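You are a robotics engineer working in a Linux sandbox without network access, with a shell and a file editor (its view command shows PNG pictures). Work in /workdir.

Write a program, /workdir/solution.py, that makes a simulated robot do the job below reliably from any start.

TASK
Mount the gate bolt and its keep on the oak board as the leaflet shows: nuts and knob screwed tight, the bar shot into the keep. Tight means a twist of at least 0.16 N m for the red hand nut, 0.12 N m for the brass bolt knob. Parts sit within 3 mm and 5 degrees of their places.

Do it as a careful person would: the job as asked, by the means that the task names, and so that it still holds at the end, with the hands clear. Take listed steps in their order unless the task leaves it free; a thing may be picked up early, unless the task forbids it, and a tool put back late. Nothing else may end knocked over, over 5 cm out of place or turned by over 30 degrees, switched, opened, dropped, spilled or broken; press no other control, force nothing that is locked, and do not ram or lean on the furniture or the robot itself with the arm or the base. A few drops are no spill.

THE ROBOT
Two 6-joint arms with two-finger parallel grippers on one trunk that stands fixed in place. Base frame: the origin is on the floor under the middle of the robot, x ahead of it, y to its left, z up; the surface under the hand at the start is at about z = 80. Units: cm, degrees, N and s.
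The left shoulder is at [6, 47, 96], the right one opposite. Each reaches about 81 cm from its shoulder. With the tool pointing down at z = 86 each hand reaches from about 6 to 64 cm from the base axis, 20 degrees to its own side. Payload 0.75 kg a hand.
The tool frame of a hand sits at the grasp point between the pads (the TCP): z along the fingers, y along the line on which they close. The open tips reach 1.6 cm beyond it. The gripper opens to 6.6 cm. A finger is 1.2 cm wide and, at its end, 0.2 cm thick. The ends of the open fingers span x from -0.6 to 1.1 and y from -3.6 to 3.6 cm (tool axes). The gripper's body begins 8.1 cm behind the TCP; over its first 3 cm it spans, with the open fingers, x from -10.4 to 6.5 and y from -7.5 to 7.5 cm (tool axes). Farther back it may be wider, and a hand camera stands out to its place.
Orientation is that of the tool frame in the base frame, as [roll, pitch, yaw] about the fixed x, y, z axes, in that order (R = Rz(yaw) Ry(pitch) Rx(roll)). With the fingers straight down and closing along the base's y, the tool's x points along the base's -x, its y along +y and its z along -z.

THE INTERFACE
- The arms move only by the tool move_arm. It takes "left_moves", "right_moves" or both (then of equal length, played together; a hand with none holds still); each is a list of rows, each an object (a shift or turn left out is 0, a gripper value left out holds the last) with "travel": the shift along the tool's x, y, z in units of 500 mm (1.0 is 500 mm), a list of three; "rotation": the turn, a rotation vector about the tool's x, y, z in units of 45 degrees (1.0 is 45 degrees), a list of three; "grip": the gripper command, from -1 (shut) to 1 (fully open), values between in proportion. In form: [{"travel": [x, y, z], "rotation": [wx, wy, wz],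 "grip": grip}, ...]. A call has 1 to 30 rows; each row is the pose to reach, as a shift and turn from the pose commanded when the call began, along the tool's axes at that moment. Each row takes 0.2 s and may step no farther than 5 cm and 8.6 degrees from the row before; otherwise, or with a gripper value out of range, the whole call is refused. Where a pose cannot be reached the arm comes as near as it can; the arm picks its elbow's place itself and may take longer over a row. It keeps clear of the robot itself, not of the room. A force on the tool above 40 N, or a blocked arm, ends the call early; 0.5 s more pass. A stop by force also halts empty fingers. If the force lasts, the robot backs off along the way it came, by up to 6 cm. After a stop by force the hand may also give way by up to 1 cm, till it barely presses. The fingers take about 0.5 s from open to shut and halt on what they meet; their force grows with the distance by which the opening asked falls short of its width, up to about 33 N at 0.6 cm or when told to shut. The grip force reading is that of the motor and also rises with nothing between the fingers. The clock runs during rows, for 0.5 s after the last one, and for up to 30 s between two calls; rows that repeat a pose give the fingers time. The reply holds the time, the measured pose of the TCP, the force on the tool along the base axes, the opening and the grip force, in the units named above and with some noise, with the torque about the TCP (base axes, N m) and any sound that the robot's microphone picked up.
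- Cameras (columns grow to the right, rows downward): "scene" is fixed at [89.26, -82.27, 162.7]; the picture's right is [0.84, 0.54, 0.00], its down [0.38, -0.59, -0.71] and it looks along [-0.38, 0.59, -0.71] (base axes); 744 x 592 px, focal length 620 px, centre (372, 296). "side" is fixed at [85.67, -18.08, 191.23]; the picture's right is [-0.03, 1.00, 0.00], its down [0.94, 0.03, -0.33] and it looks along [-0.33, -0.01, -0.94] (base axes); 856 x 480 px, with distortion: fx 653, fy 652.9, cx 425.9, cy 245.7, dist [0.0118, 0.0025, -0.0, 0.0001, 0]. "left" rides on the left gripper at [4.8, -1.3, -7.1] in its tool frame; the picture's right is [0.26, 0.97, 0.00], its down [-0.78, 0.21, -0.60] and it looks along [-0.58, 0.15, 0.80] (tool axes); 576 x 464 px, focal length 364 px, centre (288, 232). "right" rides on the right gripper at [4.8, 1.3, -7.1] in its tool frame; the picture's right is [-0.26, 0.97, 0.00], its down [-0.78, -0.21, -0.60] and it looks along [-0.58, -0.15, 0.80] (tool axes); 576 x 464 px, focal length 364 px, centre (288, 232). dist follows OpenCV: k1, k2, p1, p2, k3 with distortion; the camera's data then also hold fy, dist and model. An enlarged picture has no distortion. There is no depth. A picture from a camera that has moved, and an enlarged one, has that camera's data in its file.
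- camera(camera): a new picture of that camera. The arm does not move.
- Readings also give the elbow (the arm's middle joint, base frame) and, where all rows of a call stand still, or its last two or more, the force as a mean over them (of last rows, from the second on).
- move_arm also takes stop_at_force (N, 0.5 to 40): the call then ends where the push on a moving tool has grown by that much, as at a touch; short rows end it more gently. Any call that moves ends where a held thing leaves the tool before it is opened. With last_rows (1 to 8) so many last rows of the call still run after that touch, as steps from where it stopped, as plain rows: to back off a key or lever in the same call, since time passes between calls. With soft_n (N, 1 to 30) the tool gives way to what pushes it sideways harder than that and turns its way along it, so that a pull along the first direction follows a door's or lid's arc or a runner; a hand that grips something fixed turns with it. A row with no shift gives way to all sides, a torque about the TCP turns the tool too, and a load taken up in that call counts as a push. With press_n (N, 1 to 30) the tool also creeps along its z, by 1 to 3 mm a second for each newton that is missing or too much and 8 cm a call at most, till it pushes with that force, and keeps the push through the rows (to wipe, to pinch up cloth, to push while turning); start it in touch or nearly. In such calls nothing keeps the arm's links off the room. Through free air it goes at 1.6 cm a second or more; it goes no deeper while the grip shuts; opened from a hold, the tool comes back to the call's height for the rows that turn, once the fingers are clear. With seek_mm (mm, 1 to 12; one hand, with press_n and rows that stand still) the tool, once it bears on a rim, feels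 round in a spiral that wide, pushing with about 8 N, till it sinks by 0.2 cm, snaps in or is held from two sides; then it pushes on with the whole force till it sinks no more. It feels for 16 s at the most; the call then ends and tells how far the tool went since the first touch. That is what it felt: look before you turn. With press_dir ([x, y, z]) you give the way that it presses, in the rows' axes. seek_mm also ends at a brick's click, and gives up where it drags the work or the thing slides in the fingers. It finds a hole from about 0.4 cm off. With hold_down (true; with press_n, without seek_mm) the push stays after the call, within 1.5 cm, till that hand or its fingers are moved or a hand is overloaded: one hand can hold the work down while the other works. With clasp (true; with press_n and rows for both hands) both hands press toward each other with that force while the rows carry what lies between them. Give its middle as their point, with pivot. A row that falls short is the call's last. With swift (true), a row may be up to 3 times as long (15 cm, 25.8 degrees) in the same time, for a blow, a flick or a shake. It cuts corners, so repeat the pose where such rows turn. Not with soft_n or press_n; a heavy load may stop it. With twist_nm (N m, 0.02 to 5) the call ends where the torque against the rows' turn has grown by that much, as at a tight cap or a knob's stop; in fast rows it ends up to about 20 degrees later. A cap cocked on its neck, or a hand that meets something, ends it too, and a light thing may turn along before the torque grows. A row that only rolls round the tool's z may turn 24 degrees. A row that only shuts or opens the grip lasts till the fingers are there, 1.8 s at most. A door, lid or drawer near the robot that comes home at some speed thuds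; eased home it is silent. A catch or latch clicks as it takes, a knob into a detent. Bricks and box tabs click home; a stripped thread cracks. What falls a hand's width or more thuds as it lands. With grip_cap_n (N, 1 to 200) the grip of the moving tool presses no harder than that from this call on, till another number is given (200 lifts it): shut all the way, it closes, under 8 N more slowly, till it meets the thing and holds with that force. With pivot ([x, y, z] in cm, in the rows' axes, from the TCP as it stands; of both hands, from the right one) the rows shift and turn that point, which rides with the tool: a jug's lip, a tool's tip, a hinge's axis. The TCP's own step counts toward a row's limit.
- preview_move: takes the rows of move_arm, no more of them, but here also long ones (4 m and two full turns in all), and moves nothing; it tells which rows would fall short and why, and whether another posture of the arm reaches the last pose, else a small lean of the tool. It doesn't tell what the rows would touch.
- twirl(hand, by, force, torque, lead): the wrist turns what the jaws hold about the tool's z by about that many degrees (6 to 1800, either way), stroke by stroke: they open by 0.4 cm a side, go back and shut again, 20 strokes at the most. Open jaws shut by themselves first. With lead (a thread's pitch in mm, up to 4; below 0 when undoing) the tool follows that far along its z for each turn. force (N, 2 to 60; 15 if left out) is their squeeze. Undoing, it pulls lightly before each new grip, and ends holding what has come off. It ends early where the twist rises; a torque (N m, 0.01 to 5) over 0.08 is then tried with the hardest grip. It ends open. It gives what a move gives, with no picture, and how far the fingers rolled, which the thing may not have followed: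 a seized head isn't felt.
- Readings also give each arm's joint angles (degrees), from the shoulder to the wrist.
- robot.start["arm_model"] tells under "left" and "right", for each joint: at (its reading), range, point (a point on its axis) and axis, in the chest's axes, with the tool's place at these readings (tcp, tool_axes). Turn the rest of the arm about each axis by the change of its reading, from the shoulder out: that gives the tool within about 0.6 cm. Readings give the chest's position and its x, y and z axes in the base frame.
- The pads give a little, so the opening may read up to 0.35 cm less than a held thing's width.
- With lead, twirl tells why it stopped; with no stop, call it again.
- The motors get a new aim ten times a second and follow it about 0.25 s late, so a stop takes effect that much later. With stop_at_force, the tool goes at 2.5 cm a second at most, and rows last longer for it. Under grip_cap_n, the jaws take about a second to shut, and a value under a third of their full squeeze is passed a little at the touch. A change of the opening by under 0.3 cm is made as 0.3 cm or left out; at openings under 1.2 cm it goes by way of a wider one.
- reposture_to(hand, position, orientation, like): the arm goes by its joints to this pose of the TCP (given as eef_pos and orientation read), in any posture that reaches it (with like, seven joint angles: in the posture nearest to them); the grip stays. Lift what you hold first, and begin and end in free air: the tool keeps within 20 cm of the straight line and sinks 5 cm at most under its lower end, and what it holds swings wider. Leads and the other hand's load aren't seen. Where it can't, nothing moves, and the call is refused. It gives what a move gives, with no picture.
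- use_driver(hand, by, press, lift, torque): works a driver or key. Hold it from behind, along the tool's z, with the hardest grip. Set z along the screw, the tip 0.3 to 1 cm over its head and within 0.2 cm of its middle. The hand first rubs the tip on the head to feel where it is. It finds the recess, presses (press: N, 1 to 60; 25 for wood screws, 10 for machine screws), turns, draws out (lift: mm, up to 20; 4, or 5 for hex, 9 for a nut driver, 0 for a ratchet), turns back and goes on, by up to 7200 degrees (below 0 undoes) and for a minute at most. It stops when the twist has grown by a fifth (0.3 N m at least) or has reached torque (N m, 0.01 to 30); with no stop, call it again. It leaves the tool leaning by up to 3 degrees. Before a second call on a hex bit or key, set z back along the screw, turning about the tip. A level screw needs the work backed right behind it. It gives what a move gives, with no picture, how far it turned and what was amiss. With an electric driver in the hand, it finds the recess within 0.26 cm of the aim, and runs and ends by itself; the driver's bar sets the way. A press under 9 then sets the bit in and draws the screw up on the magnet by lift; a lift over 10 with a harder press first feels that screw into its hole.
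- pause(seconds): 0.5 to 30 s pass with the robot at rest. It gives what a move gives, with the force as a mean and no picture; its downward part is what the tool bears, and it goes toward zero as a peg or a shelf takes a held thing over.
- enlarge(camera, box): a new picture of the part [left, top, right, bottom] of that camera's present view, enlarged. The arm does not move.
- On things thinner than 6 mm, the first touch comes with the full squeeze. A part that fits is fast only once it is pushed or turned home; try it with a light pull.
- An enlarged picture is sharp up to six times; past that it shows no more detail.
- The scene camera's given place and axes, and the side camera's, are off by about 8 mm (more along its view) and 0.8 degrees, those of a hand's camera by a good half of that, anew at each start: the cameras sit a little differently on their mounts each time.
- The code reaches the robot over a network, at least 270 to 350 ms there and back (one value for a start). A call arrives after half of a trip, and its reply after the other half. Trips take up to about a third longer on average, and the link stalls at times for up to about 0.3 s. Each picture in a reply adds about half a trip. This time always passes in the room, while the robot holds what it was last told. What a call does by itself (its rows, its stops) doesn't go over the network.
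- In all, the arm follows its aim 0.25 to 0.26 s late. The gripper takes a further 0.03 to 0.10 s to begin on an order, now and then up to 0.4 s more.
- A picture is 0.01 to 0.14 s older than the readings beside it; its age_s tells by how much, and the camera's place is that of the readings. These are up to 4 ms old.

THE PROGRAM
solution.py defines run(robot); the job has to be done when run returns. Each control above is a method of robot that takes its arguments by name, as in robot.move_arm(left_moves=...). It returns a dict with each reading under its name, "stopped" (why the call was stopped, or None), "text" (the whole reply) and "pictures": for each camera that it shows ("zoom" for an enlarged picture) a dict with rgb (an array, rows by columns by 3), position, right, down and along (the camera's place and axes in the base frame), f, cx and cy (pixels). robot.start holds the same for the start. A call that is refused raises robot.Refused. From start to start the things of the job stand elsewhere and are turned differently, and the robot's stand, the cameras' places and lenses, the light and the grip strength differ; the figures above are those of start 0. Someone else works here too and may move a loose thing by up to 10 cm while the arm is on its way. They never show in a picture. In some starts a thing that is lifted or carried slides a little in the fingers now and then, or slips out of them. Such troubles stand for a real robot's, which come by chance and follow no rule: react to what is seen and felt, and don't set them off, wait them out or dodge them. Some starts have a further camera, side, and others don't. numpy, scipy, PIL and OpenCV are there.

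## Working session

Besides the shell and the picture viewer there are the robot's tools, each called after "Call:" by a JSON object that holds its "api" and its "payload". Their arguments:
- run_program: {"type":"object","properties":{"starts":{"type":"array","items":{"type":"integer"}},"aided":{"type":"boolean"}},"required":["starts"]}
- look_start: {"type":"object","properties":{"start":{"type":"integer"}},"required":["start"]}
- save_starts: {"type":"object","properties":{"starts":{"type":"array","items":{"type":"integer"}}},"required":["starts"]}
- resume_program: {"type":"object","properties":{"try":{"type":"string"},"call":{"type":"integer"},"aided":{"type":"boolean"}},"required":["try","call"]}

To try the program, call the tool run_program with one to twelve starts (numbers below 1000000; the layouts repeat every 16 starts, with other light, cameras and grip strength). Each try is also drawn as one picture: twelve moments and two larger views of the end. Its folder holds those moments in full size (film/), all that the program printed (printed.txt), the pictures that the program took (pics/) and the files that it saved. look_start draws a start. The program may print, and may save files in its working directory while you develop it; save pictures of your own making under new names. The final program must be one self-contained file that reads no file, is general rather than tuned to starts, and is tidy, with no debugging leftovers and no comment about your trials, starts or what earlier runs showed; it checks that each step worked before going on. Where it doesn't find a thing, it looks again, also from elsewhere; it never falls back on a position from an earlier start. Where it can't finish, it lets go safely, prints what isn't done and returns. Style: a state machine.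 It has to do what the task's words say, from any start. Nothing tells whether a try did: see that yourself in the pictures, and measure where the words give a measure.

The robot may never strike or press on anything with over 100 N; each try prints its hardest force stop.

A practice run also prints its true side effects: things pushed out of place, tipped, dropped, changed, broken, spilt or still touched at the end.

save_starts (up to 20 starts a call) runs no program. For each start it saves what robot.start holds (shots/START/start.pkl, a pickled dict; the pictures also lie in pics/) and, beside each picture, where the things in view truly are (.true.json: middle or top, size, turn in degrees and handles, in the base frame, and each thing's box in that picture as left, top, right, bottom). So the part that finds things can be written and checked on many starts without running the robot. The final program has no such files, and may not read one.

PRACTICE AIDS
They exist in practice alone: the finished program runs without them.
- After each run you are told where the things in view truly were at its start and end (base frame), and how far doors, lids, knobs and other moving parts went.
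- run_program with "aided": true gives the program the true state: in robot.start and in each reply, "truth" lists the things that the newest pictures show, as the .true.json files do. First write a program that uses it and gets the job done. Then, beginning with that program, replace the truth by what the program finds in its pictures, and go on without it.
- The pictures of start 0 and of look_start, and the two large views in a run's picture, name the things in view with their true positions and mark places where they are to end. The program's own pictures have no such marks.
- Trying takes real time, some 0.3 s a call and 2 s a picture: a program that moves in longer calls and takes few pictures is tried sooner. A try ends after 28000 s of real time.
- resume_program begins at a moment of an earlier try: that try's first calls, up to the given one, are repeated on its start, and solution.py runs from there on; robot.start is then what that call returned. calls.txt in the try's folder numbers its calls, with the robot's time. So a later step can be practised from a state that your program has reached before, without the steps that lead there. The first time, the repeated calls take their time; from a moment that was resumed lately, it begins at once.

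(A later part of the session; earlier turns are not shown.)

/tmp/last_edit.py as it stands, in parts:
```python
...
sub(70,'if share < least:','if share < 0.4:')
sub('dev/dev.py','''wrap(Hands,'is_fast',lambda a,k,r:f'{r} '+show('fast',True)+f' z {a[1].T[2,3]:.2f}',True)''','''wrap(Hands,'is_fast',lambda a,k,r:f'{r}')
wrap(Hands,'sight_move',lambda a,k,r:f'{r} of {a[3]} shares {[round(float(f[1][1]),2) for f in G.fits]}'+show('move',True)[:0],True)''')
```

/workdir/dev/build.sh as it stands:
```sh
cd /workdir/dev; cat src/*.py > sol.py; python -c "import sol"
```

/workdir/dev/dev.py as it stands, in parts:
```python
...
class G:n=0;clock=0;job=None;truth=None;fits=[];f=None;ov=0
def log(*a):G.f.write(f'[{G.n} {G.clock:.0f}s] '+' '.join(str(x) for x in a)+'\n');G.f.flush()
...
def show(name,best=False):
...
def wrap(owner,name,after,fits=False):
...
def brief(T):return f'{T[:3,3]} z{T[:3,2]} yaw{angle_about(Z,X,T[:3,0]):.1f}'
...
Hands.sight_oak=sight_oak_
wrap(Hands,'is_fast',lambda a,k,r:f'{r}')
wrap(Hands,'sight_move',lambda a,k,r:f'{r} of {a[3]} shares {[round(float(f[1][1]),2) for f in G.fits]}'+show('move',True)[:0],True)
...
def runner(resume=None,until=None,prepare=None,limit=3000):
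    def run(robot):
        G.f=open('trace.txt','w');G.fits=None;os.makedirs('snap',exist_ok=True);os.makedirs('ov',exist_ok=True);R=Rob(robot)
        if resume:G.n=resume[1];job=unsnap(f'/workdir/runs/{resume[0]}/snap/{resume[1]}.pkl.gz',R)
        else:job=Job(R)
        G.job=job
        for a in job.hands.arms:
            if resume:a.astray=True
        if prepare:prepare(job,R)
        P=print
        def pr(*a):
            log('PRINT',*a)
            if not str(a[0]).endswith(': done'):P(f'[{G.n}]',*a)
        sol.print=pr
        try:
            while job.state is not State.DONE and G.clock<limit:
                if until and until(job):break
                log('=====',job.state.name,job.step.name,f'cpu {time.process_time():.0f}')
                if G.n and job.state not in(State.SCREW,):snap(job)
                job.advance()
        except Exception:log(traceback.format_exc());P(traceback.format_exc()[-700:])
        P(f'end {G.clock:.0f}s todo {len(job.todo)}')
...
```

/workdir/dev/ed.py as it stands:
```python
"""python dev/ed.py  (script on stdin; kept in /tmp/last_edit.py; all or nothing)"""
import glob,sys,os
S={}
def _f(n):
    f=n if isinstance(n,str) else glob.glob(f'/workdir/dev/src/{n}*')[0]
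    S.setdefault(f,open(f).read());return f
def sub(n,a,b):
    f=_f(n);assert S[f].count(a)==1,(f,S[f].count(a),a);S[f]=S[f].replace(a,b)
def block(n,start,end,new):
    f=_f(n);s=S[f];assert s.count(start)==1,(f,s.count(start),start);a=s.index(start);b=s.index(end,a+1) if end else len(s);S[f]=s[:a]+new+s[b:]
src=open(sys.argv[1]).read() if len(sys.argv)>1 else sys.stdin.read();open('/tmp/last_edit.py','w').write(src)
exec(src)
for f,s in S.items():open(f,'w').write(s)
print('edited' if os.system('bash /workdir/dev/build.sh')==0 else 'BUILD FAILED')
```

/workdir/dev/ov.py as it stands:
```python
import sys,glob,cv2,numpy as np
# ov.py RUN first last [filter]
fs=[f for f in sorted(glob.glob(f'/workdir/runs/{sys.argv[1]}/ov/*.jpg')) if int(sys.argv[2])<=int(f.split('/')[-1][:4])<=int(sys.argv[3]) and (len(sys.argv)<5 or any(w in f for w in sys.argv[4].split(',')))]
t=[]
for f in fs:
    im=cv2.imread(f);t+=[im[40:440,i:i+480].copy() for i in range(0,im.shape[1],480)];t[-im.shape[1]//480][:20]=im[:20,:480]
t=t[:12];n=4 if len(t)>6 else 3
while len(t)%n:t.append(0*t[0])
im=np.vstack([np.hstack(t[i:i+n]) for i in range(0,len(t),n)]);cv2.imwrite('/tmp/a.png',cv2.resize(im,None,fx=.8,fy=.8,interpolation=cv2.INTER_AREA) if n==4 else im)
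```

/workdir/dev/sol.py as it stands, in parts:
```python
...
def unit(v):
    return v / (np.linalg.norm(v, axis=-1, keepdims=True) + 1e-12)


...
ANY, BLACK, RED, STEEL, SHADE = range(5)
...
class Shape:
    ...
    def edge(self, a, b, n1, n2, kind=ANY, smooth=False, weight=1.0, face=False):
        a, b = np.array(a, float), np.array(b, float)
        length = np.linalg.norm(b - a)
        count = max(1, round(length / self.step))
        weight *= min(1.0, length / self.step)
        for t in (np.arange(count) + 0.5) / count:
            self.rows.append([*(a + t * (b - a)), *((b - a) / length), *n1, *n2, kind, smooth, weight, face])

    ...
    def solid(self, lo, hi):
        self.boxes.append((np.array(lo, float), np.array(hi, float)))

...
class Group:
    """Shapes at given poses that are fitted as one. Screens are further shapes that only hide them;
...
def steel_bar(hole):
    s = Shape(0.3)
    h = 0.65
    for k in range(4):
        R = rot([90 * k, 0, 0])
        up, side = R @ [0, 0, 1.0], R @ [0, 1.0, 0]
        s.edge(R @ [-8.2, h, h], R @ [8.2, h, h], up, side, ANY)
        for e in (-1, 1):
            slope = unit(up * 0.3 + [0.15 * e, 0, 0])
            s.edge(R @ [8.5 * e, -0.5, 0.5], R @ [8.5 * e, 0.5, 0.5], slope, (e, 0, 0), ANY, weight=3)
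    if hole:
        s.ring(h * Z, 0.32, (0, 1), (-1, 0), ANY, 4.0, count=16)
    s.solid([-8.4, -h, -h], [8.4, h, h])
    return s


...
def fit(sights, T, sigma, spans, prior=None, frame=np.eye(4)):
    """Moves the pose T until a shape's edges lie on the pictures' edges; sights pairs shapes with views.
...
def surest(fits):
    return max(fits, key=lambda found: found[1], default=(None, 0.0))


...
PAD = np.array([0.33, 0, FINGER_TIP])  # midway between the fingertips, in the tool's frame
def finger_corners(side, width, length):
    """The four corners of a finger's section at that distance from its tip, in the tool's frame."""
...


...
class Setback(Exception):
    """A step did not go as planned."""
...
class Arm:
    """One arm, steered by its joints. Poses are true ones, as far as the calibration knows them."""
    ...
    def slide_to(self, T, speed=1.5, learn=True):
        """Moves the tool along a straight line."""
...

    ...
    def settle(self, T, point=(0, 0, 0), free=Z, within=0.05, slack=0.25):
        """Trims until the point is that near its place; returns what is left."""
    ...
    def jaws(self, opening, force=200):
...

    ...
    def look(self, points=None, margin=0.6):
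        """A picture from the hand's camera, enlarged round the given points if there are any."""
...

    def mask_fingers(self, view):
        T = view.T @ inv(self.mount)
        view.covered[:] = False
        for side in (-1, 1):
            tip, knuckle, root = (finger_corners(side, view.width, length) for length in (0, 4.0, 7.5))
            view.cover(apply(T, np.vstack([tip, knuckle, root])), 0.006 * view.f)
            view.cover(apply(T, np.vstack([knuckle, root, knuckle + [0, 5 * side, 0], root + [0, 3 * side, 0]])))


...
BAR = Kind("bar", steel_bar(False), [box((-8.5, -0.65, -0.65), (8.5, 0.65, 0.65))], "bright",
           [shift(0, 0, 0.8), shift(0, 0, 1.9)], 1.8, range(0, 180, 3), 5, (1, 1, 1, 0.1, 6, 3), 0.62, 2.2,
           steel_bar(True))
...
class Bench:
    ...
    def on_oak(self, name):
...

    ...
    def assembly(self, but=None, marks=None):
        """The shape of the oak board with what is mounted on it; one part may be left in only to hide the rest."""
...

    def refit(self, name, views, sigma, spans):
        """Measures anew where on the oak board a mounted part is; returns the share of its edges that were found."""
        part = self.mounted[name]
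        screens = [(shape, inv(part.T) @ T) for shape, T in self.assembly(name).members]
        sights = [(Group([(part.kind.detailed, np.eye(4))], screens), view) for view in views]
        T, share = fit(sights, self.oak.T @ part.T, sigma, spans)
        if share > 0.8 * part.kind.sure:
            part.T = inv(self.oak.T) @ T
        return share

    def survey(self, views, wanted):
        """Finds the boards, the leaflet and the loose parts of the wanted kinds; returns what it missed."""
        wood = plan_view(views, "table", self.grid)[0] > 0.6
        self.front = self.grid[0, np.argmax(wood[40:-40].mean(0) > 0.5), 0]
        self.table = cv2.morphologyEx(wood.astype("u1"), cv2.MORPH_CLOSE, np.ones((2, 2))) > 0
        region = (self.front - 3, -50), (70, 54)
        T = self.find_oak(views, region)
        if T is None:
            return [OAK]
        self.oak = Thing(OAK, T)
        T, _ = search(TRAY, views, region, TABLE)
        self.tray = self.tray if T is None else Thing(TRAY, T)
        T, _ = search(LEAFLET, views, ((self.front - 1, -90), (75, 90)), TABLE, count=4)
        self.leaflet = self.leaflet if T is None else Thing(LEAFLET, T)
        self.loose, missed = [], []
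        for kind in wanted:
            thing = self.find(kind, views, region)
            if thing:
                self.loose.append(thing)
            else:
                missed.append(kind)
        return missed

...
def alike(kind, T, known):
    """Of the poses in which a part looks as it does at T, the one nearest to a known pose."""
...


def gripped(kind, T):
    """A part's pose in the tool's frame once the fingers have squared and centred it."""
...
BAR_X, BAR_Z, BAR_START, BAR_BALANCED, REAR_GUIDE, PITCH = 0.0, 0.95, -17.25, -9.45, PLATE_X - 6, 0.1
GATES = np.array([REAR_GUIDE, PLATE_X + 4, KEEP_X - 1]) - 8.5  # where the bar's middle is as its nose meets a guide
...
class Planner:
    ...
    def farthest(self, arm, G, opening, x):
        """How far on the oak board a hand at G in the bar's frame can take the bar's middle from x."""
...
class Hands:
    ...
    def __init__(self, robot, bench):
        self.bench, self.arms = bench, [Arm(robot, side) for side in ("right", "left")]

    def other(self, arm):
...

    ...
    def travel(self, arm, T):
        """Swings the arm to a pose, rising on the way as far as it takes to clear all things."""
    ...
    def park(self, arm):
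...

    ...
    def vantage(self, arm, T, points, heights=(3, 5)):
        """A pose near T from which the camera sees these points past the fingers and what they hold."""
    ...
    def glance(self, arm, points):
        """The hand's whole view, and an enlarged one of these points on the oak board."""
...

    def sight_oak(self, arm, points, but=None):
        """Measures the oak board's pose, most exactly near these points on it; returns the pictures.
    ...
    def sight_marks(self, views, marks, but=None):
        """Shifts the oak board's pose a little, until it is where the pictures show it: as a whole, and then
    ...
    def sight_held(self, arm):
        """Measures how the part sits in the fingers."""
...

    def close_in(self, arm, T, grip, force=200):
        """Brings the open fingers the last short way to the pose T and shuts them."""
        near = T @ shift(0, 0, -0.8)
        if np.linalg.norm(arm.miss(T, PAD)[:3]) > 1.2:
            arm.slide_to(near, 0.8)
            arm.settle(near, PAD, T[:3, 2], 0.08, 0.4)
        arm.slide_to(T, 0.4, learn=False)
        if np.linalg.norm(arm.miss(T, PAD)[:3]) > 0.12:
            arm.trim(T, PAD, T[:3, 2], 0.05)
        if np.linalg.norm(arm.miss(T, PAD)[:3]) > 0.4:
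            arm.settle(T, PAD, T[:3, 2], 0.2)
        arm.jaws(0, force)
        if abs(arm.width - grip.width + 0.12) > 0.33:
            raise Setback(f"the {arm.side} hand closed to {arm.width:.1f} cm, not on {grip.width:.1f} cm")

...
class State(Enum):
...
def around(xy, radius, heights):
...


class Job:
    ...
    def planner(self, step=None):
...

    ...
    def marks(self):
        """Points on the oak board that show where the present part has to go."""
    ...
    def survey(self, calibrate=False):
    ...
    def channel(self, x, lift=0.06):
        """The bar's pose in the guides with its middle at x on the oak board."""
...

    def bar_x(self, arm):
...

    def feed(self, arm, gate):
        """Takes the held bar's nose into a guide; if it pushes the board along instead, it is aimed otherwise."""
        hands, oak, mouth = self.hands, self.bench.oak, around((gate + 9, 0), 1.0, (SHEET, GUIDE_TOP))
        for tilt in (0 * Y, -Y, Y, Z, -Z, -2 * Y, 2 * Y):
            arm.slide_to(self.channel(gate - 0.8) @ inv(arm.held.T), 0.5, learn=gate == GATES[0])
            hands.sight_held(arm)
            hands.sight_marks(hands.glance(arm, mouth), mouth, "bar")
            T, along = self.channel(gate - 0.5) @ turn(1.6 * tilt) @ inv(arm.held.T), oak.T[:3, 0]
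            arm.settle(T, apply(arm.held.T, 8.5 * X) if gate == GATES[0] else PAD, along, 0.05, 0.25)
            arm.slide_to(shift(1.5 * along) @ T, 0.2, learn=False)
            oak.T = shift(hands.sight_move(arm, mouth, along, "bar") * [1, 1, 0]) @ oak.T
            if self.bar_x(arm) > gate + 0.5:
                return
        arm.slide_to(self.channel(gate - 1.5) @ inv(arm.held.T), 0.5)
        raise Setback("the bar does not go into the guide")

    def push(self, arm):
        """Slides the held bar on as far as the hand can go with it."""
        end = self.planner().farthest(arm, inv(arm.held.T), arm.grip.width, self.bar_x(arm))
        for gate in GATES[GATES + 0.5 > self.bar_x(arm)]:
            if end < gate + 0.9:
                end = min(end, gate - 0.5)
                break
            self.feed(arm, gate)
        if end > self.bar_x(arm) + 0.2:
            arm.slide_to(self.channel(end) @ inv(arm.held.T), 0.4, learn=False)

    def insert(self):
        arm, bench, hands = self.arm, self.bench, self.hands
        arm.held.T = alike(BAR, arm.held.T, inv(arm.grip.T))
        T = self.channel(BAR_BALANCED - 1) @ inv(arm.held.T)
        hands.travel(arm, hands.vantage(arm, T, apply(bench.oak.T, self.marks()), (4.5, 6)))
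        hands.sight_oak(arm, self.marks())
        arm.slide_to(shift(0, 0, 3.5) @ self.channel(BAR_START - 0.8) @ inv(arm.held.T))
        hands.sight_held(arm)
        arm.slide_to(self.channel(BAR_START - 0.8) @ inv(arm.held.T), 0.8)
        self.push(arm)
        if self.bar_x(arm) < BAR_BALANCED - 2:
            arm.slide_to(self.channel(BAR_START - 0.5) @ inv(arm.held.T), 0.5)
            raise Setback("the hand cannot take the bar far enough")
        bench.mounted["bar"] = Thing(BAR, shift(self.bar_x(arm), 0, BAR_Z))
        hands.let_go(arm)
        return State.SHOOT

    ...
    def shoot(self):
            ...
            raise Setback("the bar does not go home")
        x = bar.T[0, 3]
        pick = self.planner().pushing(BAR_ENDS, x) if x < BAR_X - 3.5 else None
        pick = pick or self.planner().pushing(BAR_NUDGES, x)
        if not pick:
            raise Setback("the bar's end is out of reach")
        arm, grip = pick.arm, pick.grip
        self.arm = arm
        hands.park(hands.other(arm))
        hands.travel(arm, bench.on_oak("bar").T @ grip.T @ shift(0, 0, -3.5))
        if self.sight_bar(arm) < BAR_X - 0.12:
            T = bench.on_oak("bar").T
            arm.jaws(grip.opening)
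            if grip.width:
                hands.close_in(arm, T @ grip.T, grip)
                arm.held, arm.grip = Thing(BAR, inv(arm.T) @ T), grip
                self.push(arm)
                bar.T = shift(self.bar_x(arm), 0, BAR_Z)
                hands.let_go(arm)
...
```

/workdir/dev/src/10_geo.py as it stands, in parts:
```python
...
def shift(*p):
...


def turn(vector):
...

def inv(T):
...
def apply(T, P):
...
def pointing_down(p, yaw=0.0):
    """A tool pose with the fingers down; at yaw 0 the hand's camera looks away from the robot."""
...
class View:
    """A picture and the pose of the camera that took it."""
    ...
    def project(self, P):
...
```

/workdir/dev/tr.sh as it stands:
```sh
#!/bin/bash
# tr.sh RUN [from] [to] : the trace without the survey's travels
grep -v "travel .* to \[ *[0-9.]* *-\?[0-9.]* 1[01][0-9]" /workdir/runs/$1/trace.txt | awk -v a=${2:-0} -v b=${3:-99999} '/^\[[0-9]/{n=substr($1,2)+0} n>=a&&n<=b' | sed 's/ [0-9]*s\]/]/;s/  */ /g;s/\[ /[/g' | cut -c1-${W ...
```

Call:
{"api": "resume_program", "payload": {"try": "030_start32", "call": 540}}

```text
start 32: the program ran to its end; ended at 1227 s after 24 calls; force stops 0; side effects: gb board was pushed out of place; picture: runs/033_start32/film.png
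truly, at the start (base frame, cm): bolt plate middle [40.2, 26.5, 82.7], turned -90.0 degrees; bolt keep middle [30.4, 26.0, 81.9], turned 18.0 degrees; square steel bar middle [50.3, 22.1, 80.6], turned -74.0 degrees; red hand nut middle [32.4, 15.9, 82.3], turned 136.0 degrees; red hand nut middle [37.8, -1.9, 81.4], turned -179.0 degrees; red hand nut middle [43.6, 11.9, 82.3], turned 64.0 degrees; brass bolt knob middle [50.4, 9.4, 81.2], turned 22.0 degrees; oak sample board middle [40.0, -15.0, 82.4], turned -90.0 degrees; gate bolt parts board middle [37.2, 17.5, 80.9], turned -90.0 degrees; twenty-two millimetre spanner middle [53.8, -3.9, 80.4], turned -88.0 degrees; blue padlock shackle middle [62.5, 22.5, 80.6], slid to 0.95 (shut 0.0, open 0.9); blue padlock middle [66.3, 24.2, 80.9], turned -65.0 degrees; small padlock shackle middle [69.6, -13.2, 85.2], slid to 0.8 (shut 0.0, open 0.8); twenty-four millimetre spanner middle [54.6, -31.5, 80.5], turned 91.0 degrees; blue padlock key middle [68.2, 25.1, 80.9], turned -65.0 degrees; small padlock middle [69.6, -13.2, 81.6], turned 145.0 degrees
truly, at the end (base frame, cm): bolt plate middle [40.4, -20.5, 84.6], turned 85.0 degrees; bolt keep middle [39.6, -29.2, 84.6], turned -96.0 degrees; square steel bar middle [41.0, -6.1, 83.1], turned -86.0 degrees; red hand nut middle [37.6, -29.0, 85.3], turned -99.0 degrees; red hand nut middle [42.5, -19.7, 85.3], turned 60.0 degrees; red hand nut middle [38.3, -21.4, 85.3], turned -98.0 degrees; brass bolt knob middle [50.4, 9.4, 81.2], turned 22.0 degrees; gate bolt parts board middle [37.2, 17.5, 80.9], turned -90.0 degrees; twenty-two millimetre spanner middle [53.8, -3.9, 80.4], turned -88.0 degrees; oak sample board middle [40.2, -22.5, 82.4], turned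 -95.0 degrees; blue padlock shackle middle [62.5, 22.5, 80.6], slid to 0.95 (shut 0.0, open 0.9); small padlock shackle middle [69.6, -13.2, 85.2], slid to 0.8 (shut 0.0, open 0.8); small padlock middle [69.6, -13.2, 81.6], turned 145.0 degrees; blue padlock middle [66.3, 24.2, 80.9], turned -65.0 degrees; blue padlock key middle [68.2, 25.1, 80.9], turned -65.0 degrees; twenty-four millimetre spanner middle [54.6, -31.5, 80.5], turned 91.0 degrees
truly, parts that move: blue padlock shackle slides from 0 (shut) to 9 (open) mm: 9.5 at the start, 9.5 to 9.5 on the way, 9.5 at the end; small padlock shackle slides from 0 (shut) to 8 (open) mm: 8 at the start, 8 to 8 on the way, 8 at the end
[564] bar, shoot: the oak board is not where it was
end 1226s todo 2
```

```bash
cd /workdir; dev/tr.sh 033_start32
```

```text
[540] ===== INSERT bar cpu 0
[542] travel left to [32.99 -5.87 90.1 ] lean 22 miss [0.23 -0.22 1.07] q [60. 40. 65. 12. 58. -33.]
[544] sight_oak share 0.73 d[0.2 -0.15 0.05] [0.18 0.03 -1.31] [40.18 -15.46 83.42] z[-0. 0. 1.] yaw-89.6
[546] sight_held share 0.85 d[0.02 0. -0.01] [0.02 -0.42 0.02] w1.26 nominal [-1.11 0.02 1.74]
[549] sight_held share 0.77 d[0.73 0.25 -0.42] [7.67 -2.5 -0.85] w1.26 nominal [-1.64 0.26 2.39]
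[551] sight_marks 0.51 [-0.44 -0.31] -0.59 | 0.00 [0. -0.] 0.00
[555] settle 0.013 miss [0.01 -0.25 0.01 1.28 4.32 -0.33]
[558] sight_move [0.09 -0.31 -0.23] of [-0. -1. 0.] shares [0.6, 0.52, 0.51]
[558] feed None gate -16.50 x -15.85
[561] ===== SHOOT bar cpu 3
[562] travel left to [39.91 3.24 88.89] lean 28 miss [0.06 -0.09 -0.11] q [45. 31. 82. 26. 49. -59.]
[564] sight_oak share 0.20 d[-1.14 0.26 0.63] [-0.43 0.64 4.83] [39.88 -15.33 83.4 ] z[-0. 0. 1.] yaw-90.2
[564] PRINT bar, shoot: the oak board is not where it was
```

```bash
cd /workdir; python dev/ov.py 033_start32 540 566 oak,held,marks,move; awk '$1>=545&&$1<=561' runs/033_start32/moves.txt | cut -c1-120
```

```text
545 1196.4 l rows12 p[39.65, 3.94, 89.03] F[10.6, -11.4, -4.8] M[0.13, -0.05, -0.02] w1.26 f33.1
547 1199.1 l rows7 p[39.79, 3.85, 86.14] F[2.0, -0.2, 1.5] M[0.23, 0.15, -0.14] w1.26 f33.0
548 1201.0 l rows5 p[39.57, 3.12, 85.99] F[-8.2, 8.8, -2.2] M[-0.14, -0.13, 0.12] w1.26 f32.9
552 1204.5 l rows4 p[39.05, 3.41, 86.0] F[1.3, -1.4, -8.3] M[-0.06, -0.19, 0.0] w1.26 f32.9
553 1206.1 l rows4 p[39.21, 3.71, 86.11] F[1.1, -1.6, -9.5] M[-0.14, -0.12, 0.07] w1.26 f33.1
554 1207.8 l rows4 p[39.16, 3.85, 86.29] F[5.1, -5.0, -8.0] M[0.1, -0.07, -0.01] w1.26 f33.1
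555 1209.4 l rows4 p[39.23, 4.05, 86.46] F[0.6, -0.7, -7.0] M[-0.05, -0.19, 0.01] w1.26 f33.2
556 1212.9 l rows13 p[39.48, 2.35, 86.88] F[-9.3, 9.8, -1.8] M[-0.13, -0.12, 0.12] w1.26 f32.4
559 1220.2 l rows25 p[41.09, -4.57, 86.6] F[-13.3, 22.7, -2.0] M[-0.22, -0.02, 0.03] w1.26 f33.1
560 1221.4 l rows1 p[39.12, -6.23, 86.55] F[8.4, -11.0, 0.9] M[0.2, 0.05, -0.06] w2.65 f0.0
561 1223.5 l rows6 p[39.54, -4.92, 90.1] F[11.4, -14.5, -2.1] M[-0.07, -0.01, 0.01] w2.65 f0.0
```

View /tmp/a.png

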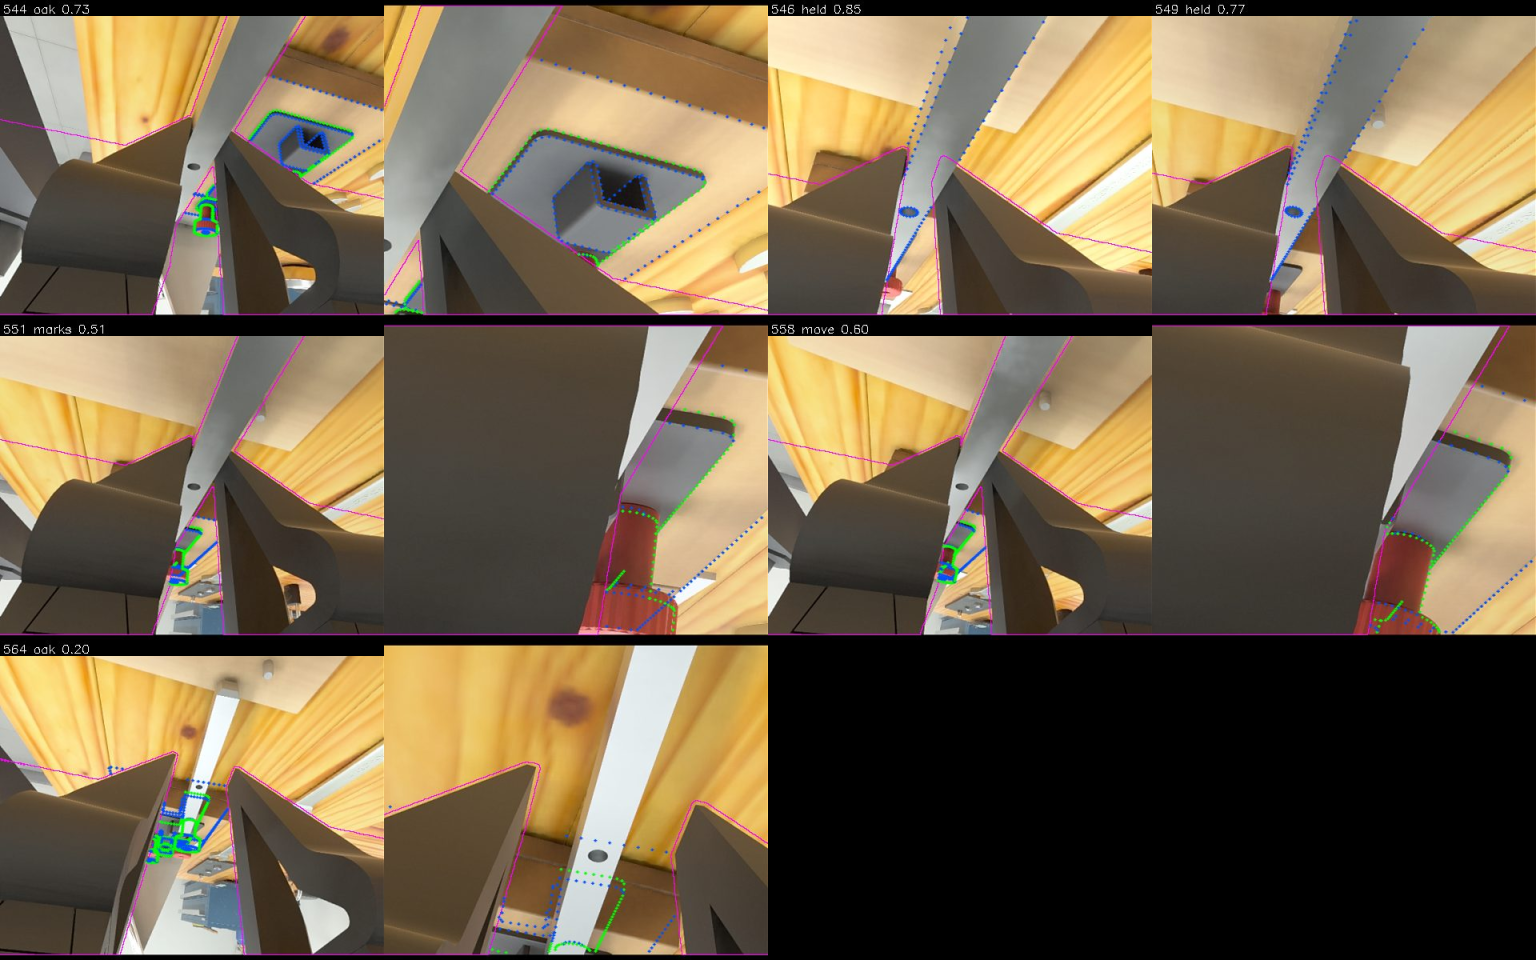

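```bash
cd /workdir; sed -n '/^class View/,$p' dev/src/10_geo.py; sed -n '1,20p' dev/src/40_calib.py; python dev/ed.py <<'E'
sub(70,'''        sigma = 0.4, 0.08, 0.3, 4 if arm.grip.width > 5 else 1.5, 6, 1.5

        def from_slip(x=0, z=0, tilt=0):
            return fit([(shape, view)], shift(PAD + [x, 0, z]) @ turn(tilt * Y) @ shift(-PAD) @ held.T, sigma,
                       CLOSE_SPANS, frame=frame)
''','''        sigma, last = (0.4, 0.08, 0.3, 4 if arm.grip.width > 5 else 1.5, 6, 1.5), held.T
        if held.kind is BAR:  # its shiny faces show too little of their depth and their roll
            sigma, last = (0.3, 0.015, 0.03, 0.05, 0.7, 0.3), gripped(BAR, held.T)

        def from_slip(x=0, z=0, tilt=0):
            T, share = fit([(shape, view)], shift(PAD + [x, 0, z]) @ turn(tilt * Y) @ shift(-PAD) @ last, sigma,
                           CLOSE_SPANS, frame=frame)
            return T, share - 0.08 * bool(x or z or tilt)
''')
E
cat > solution.py <<'E'
import sys;sys.path.insert(0,'/workdir/dev')
from dev import *
import json
def prep(job,R):
    job.state=State.DONE
    arm,bench,hands=job.arm,job.bench,job.hands
    def tru():
        for t in G.truth:
            if 'bar' in t['name'] or 'plate' in t['name']:log('TRUE',t['name'],t['centre'],t.get('turn'),t.get('yaw'))
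    arm.held.T = alike(BAR, arm.held.T, inv(arm.grip.T))
    T = job.channel(BAR_BALANCED - 1) @ inv(arm.held.T)
    hands.travel(arm, hands.vantage(arm, T, apply(bench.oak.T, job.marks()), (4.5, 6)))
    hands.sight_oak(arm, job.marks())
    arm.slide_to(shift(0, 0, 3.5) @ job.channel(BAR_START - 0.8) @ inv(arm.held.T))
    hands.sight_held(arm)
    arm.slide_to(job.channel(BAR_START - 0.8) @ inv(arm.held.T), 0.8)
    hands.sight_held(arm)
    arm.settle(job.channel(BAR_START) @ inv(arm.held.T), apply(arm.held.T, 8.5 * X), bench.oak.T[:3,0], 0.05, 0.25)
    log('rel',brief(inv(bench.oak.T)@arm.load))
    S=View(R.camera(camera='scene')['pictures']['scene']);log([t for t in G.truth if 'bar' in t['name']]);tru()
    u,v=S.project(apply(bench.oak.T,np.array([[-6.,0,0]])))[0]
    R.enlarge(camera='scene',box=[int(u-62),int(v-50),int(u+62),int(v+50)])
    mouth=around((-7.5,0),1,(.3,2));hands.sight_marks(hands.glance(arm,mouth),mouth,'bar')
    log('rel',brief(inv(bench.oak.T)@arm.load))
    o=hands.other(arm);n=apply(bench.oak.T,np.array([-8.,0,1]))
    for d,yaw in (((-3,-8,9),90),((4,-4,8),20)):
        try:
            hands.travel(o,pointing_down(n+d,yaw));o.jaws(6.6);o.look(n+around((0,0),1,[0]),2.5)
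        except Setback as e:log(e)
run=runner(resume=('030_start32',540),prepare=prep,limit=2600)
E
```

```text
class View:
    """A picture and the pose of the camera that took it."""

    def __init__(self, picture):
        self.rgb = picture["rgb"]
        self.given = pose(squared_up([picture[k] for k in ("right", "down", "along")]), picture["position"])
        self.T = self.given
        self.f, self.c = picture["f"], np.array([picture["cx"], picture["cy"]]) - 0.5
        self.size = np.array(self.rgb.shape[1::-1])
        self.covered = np.zeros(self.rgb.shape[:2], bool)
        self.colours = {}

    def sample(self, uv, blur=0.7):
        """The picture's colours at a grid of points, blurred by that many pixels."""
        low = np.clip(uv.min((0, 1)) - 3 * blur - 2, 0, self.size - 2).astype(int)
        high = np.clip(uv.max((0, 1)) + 3 * blur + 3, low + 2, self.size).astype(int)
        patch = cv2.GaussianBlur(self.rgb[low[1]:high[1], low[0]:high[0]].astype("f4"), (0, 0), blur)
        return cv2.remap(patch, (uv - low).astype("f4"), None, cv2.INTER_LINEAR, borderMode=cv2.BORDER_REPLICATE)

    def depth(self, P):
        return (np.asarray(P, float) - self.T[:3, 3]) @ self.T[:3, 2]

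    def project(self, P):
        Q = (np.asarray(P, float) - self.T[:3, 3]) @ self.T[:3, :3]
        return Q[..., :2] / np.maximum(Q[..., 2:], 1e-3) * self.f + self.c

    def shows(self, P):
        uv = self.project(P)
        ij = np.clip(np.round(uv), 0, self.size - 1).astype(int)
        within = (self.depth(P) > 2) & (uv > 2).all(-1) & (uv < self.size - 3).all(-1)
        return within & ~self.covered[ij[..., 1], ij[..., 0]]

    def rays(self, uv):
        xy = (np.asarray(uv, float) - self.c) / self.f
        return np.concatenate([xy, np.ones_like(xy[..., :1])], -1) @ self.T[:3, :3].T

    def on_level(self, uv, z):
        d = self.rays(uv)
        return self.T[:3, 3] + d * ((z - self.T[2, 3]) / np.minimum(d[..., 2:], -1e-3))

    def cover(self, P, margin=0):
        """Marks the hull of these points as hiding what lies behind it."""
        P = np.asarray(P, float)
        uv = self.project(P[self.depth(P) > 0.5])
        if len(uv) > 2:
            mask = np.zeros(self.covered.shape, "u1")
            hull = cv2.convexHull(np.clip(uv, -20000, 20000).astype("i4"))
            cv2.fillConvexPoly(mask, hull, 1)
            if margin >= 1:
                cv2.polylines(mask, [hull], True, 1, int(2 * margin))
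            self.covered |= mask > 0


# ---------------------------------------------------------------- calibration

def measure_mount(arm):
    """Finds where the camera sits on the hand, from the fingers at three openings."""
    sights = []
    for opening in (4.2, 2.2, arm.WIDEST):
        arm.jaws(opening)
        view = arm.look()
        view.T, view.covered[:] = arm.mount, False
        sights.append((fingers(arm.width), view))
    spans = (1.2, 0.8, 0.5, 0.3, 0.15, 0.1)
    T, share = surest(fit(sights, shift(arm.mount[:3, 2] * d), [0.8] * 3 + [0.6] * 3, spans, np.eye(4))
                      for d in (0, -1, 1))
    if share > 0.5:
        arm.mount = inv(T) @ arm.mount
    return share > 0.5


edited
```

Call:
{"api": "resume_program", "payload": {"try": "030_start32", "call": 540, "aided": true}}

```text
start 32: the program ran to its end; ended at 1221 s after 23 calls; force stops 0; side effects: gb bolt is still touched; picture: runs/034_start32/film.png
truly, at the start (base frame, cm): bolt plate middle [40.2, 26.5, 82.7], turned -90.0 degrees; bolt keep middle [30.4, 26.0, 81.9], turned 18.0 degrees; square steel bar middle [50.3, 22.1, 80.6], turned -74.0 degrees; red hand nut middle [32.4, 15.9, 82.3], turned 136.0 degrees; red hand nut middle [37.8, -1.9, 81.4], turned -179.0 degrees; red hand nut middle [43.6, 11.9, 82.3], turned 64.0 degrees; brass bolt knob middle [50.4, 9.4, 81.2], turned 22.0 degrees; oak sample board middle [40.0, -15.0, 82.4], turned -90.0 degrees; gate bolt parts board middle [37.2, 17.5, 80.9], turned -90.0 degrees; twenty-two millimetre spanner middle [53.8, -3.9, 80.4], turned -88.0 degrees; blue padlock shackle middle [62.5, 22.5, 80.6], slid to 0.95 (shut 0.0, open 0.9); blue padlock middle [66.3, 24.2, 80.9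], turned -65.0 degrees; small padlock shackle middle [69.6, -13.2, 85.2], slid to 0.8 (shut 0.0, open 0.8); twenty-four millimetre spanner middle [54.6, -31.5, 80.5], turned 91.0 degrees; blue padlock key middle [68.2, 25.1, 80.9], turned -65.0 degrees; small padlock middle [69.6, -13.2, 81.6], turned 145.0 degrees
truly, at the end (base frame, cm): bolt plate middle [39.6, -13.7, 84.6], turned 91.0 degrees; bolt keep middle [39.7, -22.3, 84.6], turned -90.0 degrees; square steel bar middle [39.8, 1.4, 84.4], turned -89.0 degrees; red hand nut middle [37.7, -22.4, 85.3], turned -93.0 degrees; red hand nut middle [41.6, -12.7, 85.3], turned 66.0 degrees; red hand nut middle [37.6, -14.7, 85.3], turned -92.0 degrees; brass bolt knob middle [50.4, 9.4, 81.2], turned 22.0 degrees; oak sample board middle [39.6, -15.7, 82.4], turned -89.0 degrees; gate bolt parts board middle [37.2, 17.5, 80.9], turned -90.0 degrees; twenty-two millimetre spanner middle [53.8, -3.9, 80.4], turned -88.0 degrees; twenty-four millimetre spanner middle [54.6, -31.5, 80.5], turned 91.0 degrees; small padlock shackle middle [69.6, -13.2, 85.2], slid to 0.8 (shut 0.0, open 0.8); small padlock middle [69.6, -13.2, 81.6], turned 145.0 degrees; blue padlock shackle middle [62.5, 22.5, 80.6], slid to 0.95 (shut 0.0, open 0.9); blue padlock middle [66.3, 24.2, 80.9], turned -65.0 degrees; seventeen millimetre spanner middle [77.1, -4.3, 80.3], turned -109.0 degrees
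truly, parts that move: blue padlock shackle slides from 0 (shut) to 9 (open) mm: 9.5 at the start, 9.5 to 9.5 on the way, 9.5 at the end; small padlock shackle slides from 0 (shut) to 8 (open) mm: 8 at the start, 8 to 8 on the way, 8 at the end
end 1220s todo 2
```

```bash
cd /workdir; W=330 dev/tr.sh 034_start32; ls runs/034_start32/pics | grep png | tr '\n' ' '
```

```text
[542] travel left to [32.99 -5.87 90.1 ] lean 22 miss [0.22 -0.18 1.05] q [60. 40. 64. 12. 58. -33.]
[544] sight_oak share 0.73 d[0.2 -0.14 0.05] [0.18 0.03 -1.27] [40.19 -15.46 83.42] z[-0. 0. 1.] yaw-89.5
[546] sight_held share 0.84 d[-0.17 -0.01 -0.14] [0.04 1.26 -0.08] w1.26 nominal [-0.89 -0.01 1.79]
[548] sight_held share 0.75 d[0.03 0. -0.02] [-0.03 0.41 0.1 ] w1.26 nominal [-0.91 0. 1.82]
[552] settle 0.092 miss [-0.09 -0.1 -0.02 0.52 0.42 -0.07]
[552] rel [-17.35 0.08 0.95] z[-0.01 -0.01 1. ] yaw0.1
[553] [{'name': 'square steel bar', 'centre': [39.8, 1.4, 84.5], 'size': [17.0, 1.3, 1.3], 'yaw': -89.0, 'tilt': 1, 'foot_top_z': [83.8, 85.3]}]
[553] TRUE bolt plate [39.6, -13.7, 84.6] None 91.0
[553] TRUE square steel bar [39.8, 1.4, 84.5] None -89.0
[556] sight_marks 0.48 [-0.41 -0.33] -0.67 | 0.00 [-0. -0.] 0.00
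[556] rel [-16.9 0.28 0.95] z[-0.01 -0.01 1. ] yaw0.8
[558] travel right to [36.79 -15.05 93.39] lean 0 miss [0.12 0.15 0.87] q [46. 21. 88. -0. 73. -44.]
[561] travel right to [43.79 -11.05 92.39] lean 0 miss [0.1 0.12 0.69] q [43. 37. 62. 0. 82. 23.]
598_zoom.png 601_left.png 602_zoom.png 604_zoom.png 606_zoom.png 611_scene.png 612_zoom.png 613_left.png 614_zoom.png 618_zoom.png 621_zoom.png 
```

```bash
cd /workdir; cd runs/034_start32/pics; python -c "
import cv2,numpy as np
cv2.imwrite('/tmp/a.png',np.hstack([cv2.resize(cv2.imread(f),(576,464)) for f in ('612_zoom.png','618_zoom.png','621_zoom.png')]))"
```

```text
(no output)
```

View /tmp/a.png

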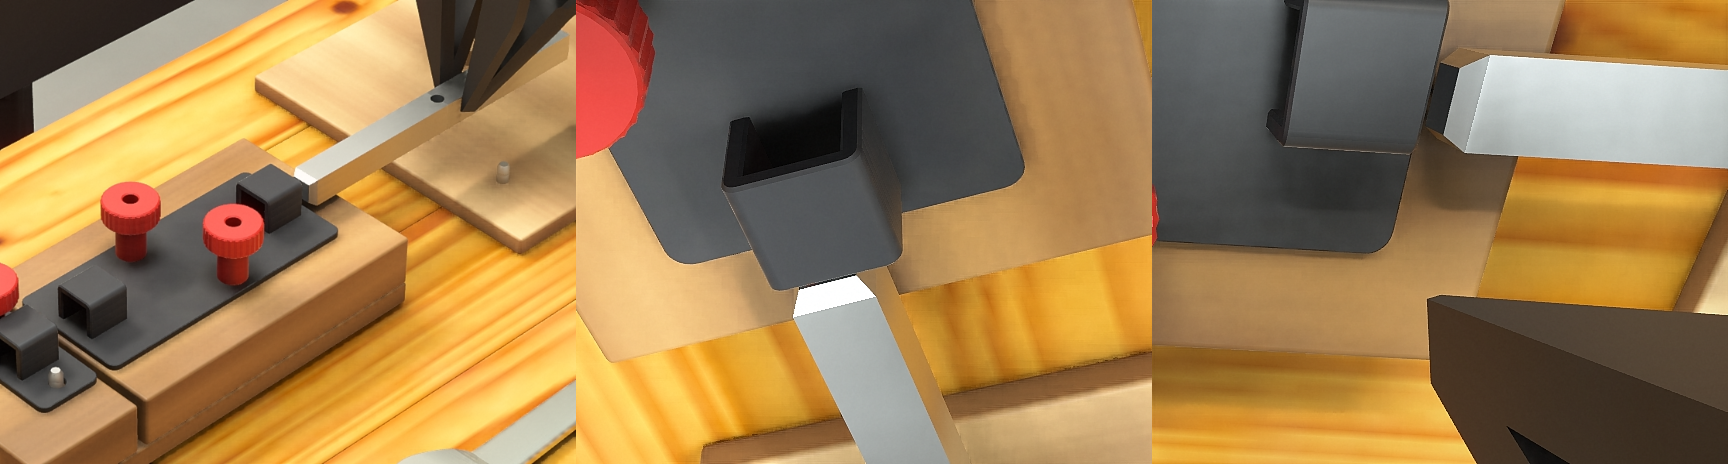

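```bash
cd /workdir; python dev/ed.py <<'E'
sub(20,'''        s.edge(R @ [-8.2, h, h], R @ [8.2, h, h], up, side, ANY)
        for e in (-1, 1):
            slope = unit(up * 0.3 + [0.15 * e, 0, 0])
            s.edge(R @ [8.5 * e, -0.5, 0.5], R @ [8.5 * e, 0.5, 0.5], slope, (e, 0, 0), ANY, weight=3)
''','''        s.edge(R @ [-8, h, h], R @ [8, h, h], up, side, ANY)
        for e in (-1, 1):
            slope = unit(up * 0.5 + [0.24 * e, 0, 0])
            s.edge(R @ [8 * e, -h, h], R @ [8 * e, h, h], up, slope, ANY, weight=1.5)
            s.edge(R @ [8.5 * e, -0.41, 0.41], R @ [8.5 * e, 0.41, 0.41], slope, (e, 0, 0), ANY, weight=3)
''')
sub(20,"s.solid([-8.4, -h, -h], [8.4, h, h])","s.solid([-8, -h, -h], [8, h, h])\n    s.solid([-8.5, -0.41, -0.41], [8.5, 0.41, 0.41])")
sub(30,'''    def mask_fingers(self, view):
        T = view.T @ inv(self.mount)
        view.covered[:] = False
        for side in (-1, 1):
            tip, knuckle, root = (finger_corners(side, view.width, length) for length in (0, 4.0, 7.5))
''','''    def mask_fingers(self, view, own=True):
        """Marks what the fingers hide in a picture, from the hand's own camera or from another."""
        T, width = (view.T @ inv(self.mount), view.width) if own else (self.T, self.width)
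        view.covered[:] = False
        for side in (-1, 1):
            tip, knuckle, root = (finger_corners(side, width, length) for length in (0, 4.0, 7.5))
''')
block(50,'    def refit(','    def survey(','''    def fit_part(self, name, kind, T, views, sigma, spans):
        """Fits a part that the oak board and the other parts on it partly hide."""
        screens = [(shape, inv(T) @ self.oak.T @ place) for shape, place in self.assembly(name).members]
        return fit([(Group([(kind.detailed, np.eye(4))], screens), view) for view in views], T, sigma, spans)

    def refit(self, name, views, sigma, spans):
        """Measures anew where on the oak board a mounted part is; returns the share of its edges that were found."""
        part = self.mounted[name]
        T, share = self.fit_part(name, part.kind, self.oak.T @ part.T, views, sigma, spans)
        if share > 0.8 * part.kind.sure:
            part.T = inv(self.oak.T) @ T
        return share

''')
sub(70,'''        self.bench, self.arms = bench, [Arm(robot, side) for side in ("right", "left")]
''','''        self.robot, self.bench, self.arms = robot, bench, [Arm(robot, side) for side in ("right", "left")]
        self.scene = View(robot.start["pictures"]["scene"])
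''')
sub(70,'''    def close_in(self, arm, T, grip, force=200):''','''    def overview(self, arm, shifts):
        """A picture from the fixed camera, and the oak board's pose in it, sought at these shifts from the known."""
        oak, half = self.bench.oak, self.scene.size / 8
        middle = np.clip(self.scene.project(apply(oak.T, -5 * X)), half, self.scene.size - half)
        box = [int(round(v)) for v in np.r_[middle - half, middle + half]]
        view = View(self.robot.enlarge(camera="scene", box=box)["pictures"]["zoom"])
        view.T = self.scene.T
        arm.mask_fingers(view, own=False)
        sights, sigma = [(self.bench.assembly("bar"), view)], (1, 1, 0.01, 0.01, 0.01, 2)
        T, share = surest(fit(sights, oak.T @ shift(*xy, 0), sigma, (1.2, 0.8) + CLOSE_SPANS[:4]) for xy in shifts)
        if share < 0.4:
            raise Setback("the fixed camera does not show the oak board")
        return view, T

    def align_scene(self, arm):
        """Sets the fixed camera's pose so that it sees the oak board where the arm knows it to be."""
        _, T = self.overview(arm, itertools.product((0, -1.7, 1.7), repeat=2))
        self.scene.T = self.bench.oak.T @ inv(T) @ self.scene.T

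    def watch_bar(self, arm):
        """Sets the oak board's pose by the bar in the hand, as the fixed camera shows the two."""
        oak, sigma = self.bench.oak, (0.2, 0.3, 0.01, 0.01, 0.01, 0.5)
        view, oak.T = self.overview(arm, ((0, 0), (1.2, 0)))
        T, share = surest(self.bench.fit_part("bar", BAR, arm.load @ shift(aside * Y), [view], sigma, CLOSE_SPANS[1:])
                          for aside in (0, -0.4, 0.4))
        if share > 0.45:
            oak.T, self.scene.T = (arm.load @ inv(T) @ seen for seen in (oak.T, self.scene.T))

    def close_in(self, arm, T, grip, force=200):''')
block(80,'    def feed(','    def insert(','''    def feed(self, arm, gate):
        """Takes the held bar's nose into a guide; if it pushes the board along instead, it is aimed otherwise."""
        nose = apply(arm.held.T, 8.5 * X)
        for tilt in (0 * Y, 0 * Y, 0.5 * Z - Y, Y - 0.5 * Z, -Z, Z):
            arm.slide_to(self.channel(gate - 0.7) @ inv(arm.held.T), 0.5, learn=gate == GATES[0])
            self.hands.watch_bar(arm)
            T, along = self.channel(gate - 0.4) @ turn(2 * tilt) @ inv(arm.held.T), self.bench.oak.T[:3, 0]
            arm.settle(T, nose, along, 0.06, 0.25)
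            arm.slide_to(shift(1.5 * along) @ T, 0.2, learn=False)
            self.hands.watch_bar(arm)
            if self.bar_x(arm) > gate + 0.6:
                return
        arm.slide_to(self.channel(gate - 1.5) @ inv(arm.held.T), 0.5)
        raise Setback("the bar does not go into the guide")

    def push(self, arm):
        """Slides the held bar on as far as the hand can go with it."""
        self.hands.align_scene(arm)
        end = self.planner().farthest(arm, inv(arm.held.T), arm.grip.width, self.bar_x(arm))
        for gate in GATES[GATES + 0.6 > self.bar_x(arm)]:
            if end < gate + 1.1:
                end = min(end, gate - 0.5)
                break
            self.feed(arm, gate)
        for x in np.linspace(self.bar_x(arm), end, 2 + int(max(0, end - self.bar_x(arm)) / 2.5))[1:]:
            arm.slide_to(self.channel(x) @ inv(arm.held.T), 0.4, learn=False)
            self.hands.watch_bar(arm)
            if self.bar_x(arm) < x - 1:
                break

''')
sub(80,'''        arm.slide_to(self.channel(BAR_START - 0.8) @ inv(arm.held.T), 0.8)
        self.push(arm)''','''        arm.slide_to(self.channel(BAR_START - 0.8) @ inv(arm.held.T), 0.8)
        hands.sight_held(arm)
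        self.push(arm)''')
sub(80,'''        hands.park(hands.other(arm))
        hands.travel(arm, bench.on_oak("bar").T''','''        hands.park(hands.other(arm))
        arm.jaws(arm.WIDEST)
        hands.travel(arm, bench.on_oak("bar").T''')
sub('dev/dev.py','''wrap(Hands,'is_fast',''','''wrap(Hands,'align_scene',lambda a,k,r:show('scene',True)+f' {sorted(round(float(f[1][1]),2) for f in G.fits)}',True)
def watch_log(a,k,r):
    F=G.fits;G.fits=F[:2];s=show('sceneoak',True);G.fits=F[2:];return s+' | '+show('scenebar',True)+f' {[round(float(f[1][1]),2) for f in G.fits]} rel '+brief(inv(a[0].bench.oak.T)@a[1].load)
wrap(Hands,'watch_bar',watch_log,True)
wrap(Hands,'is_fast',''')
sub('dev/dev.py','''        if prepare:''','''        if resume and not hasattr(job.hands,'scene'):job.hands.robot=R;job.hands.scene=View(R.camera(camera='scene')['pictures']['scene'])
        if prepare:''')
E
cat > solution.py <<'E'
import sys;sys.path.insert(0,'/workdir/dev')
from dev import *
def prep(job,R):job.state=State.INSERT;job.setbacks=0
run=runner(resume=('030_start32',540),until=lambda job:job.setbacks>=1, prepare=prep,limit=2600)
E
```

```text
edited
```

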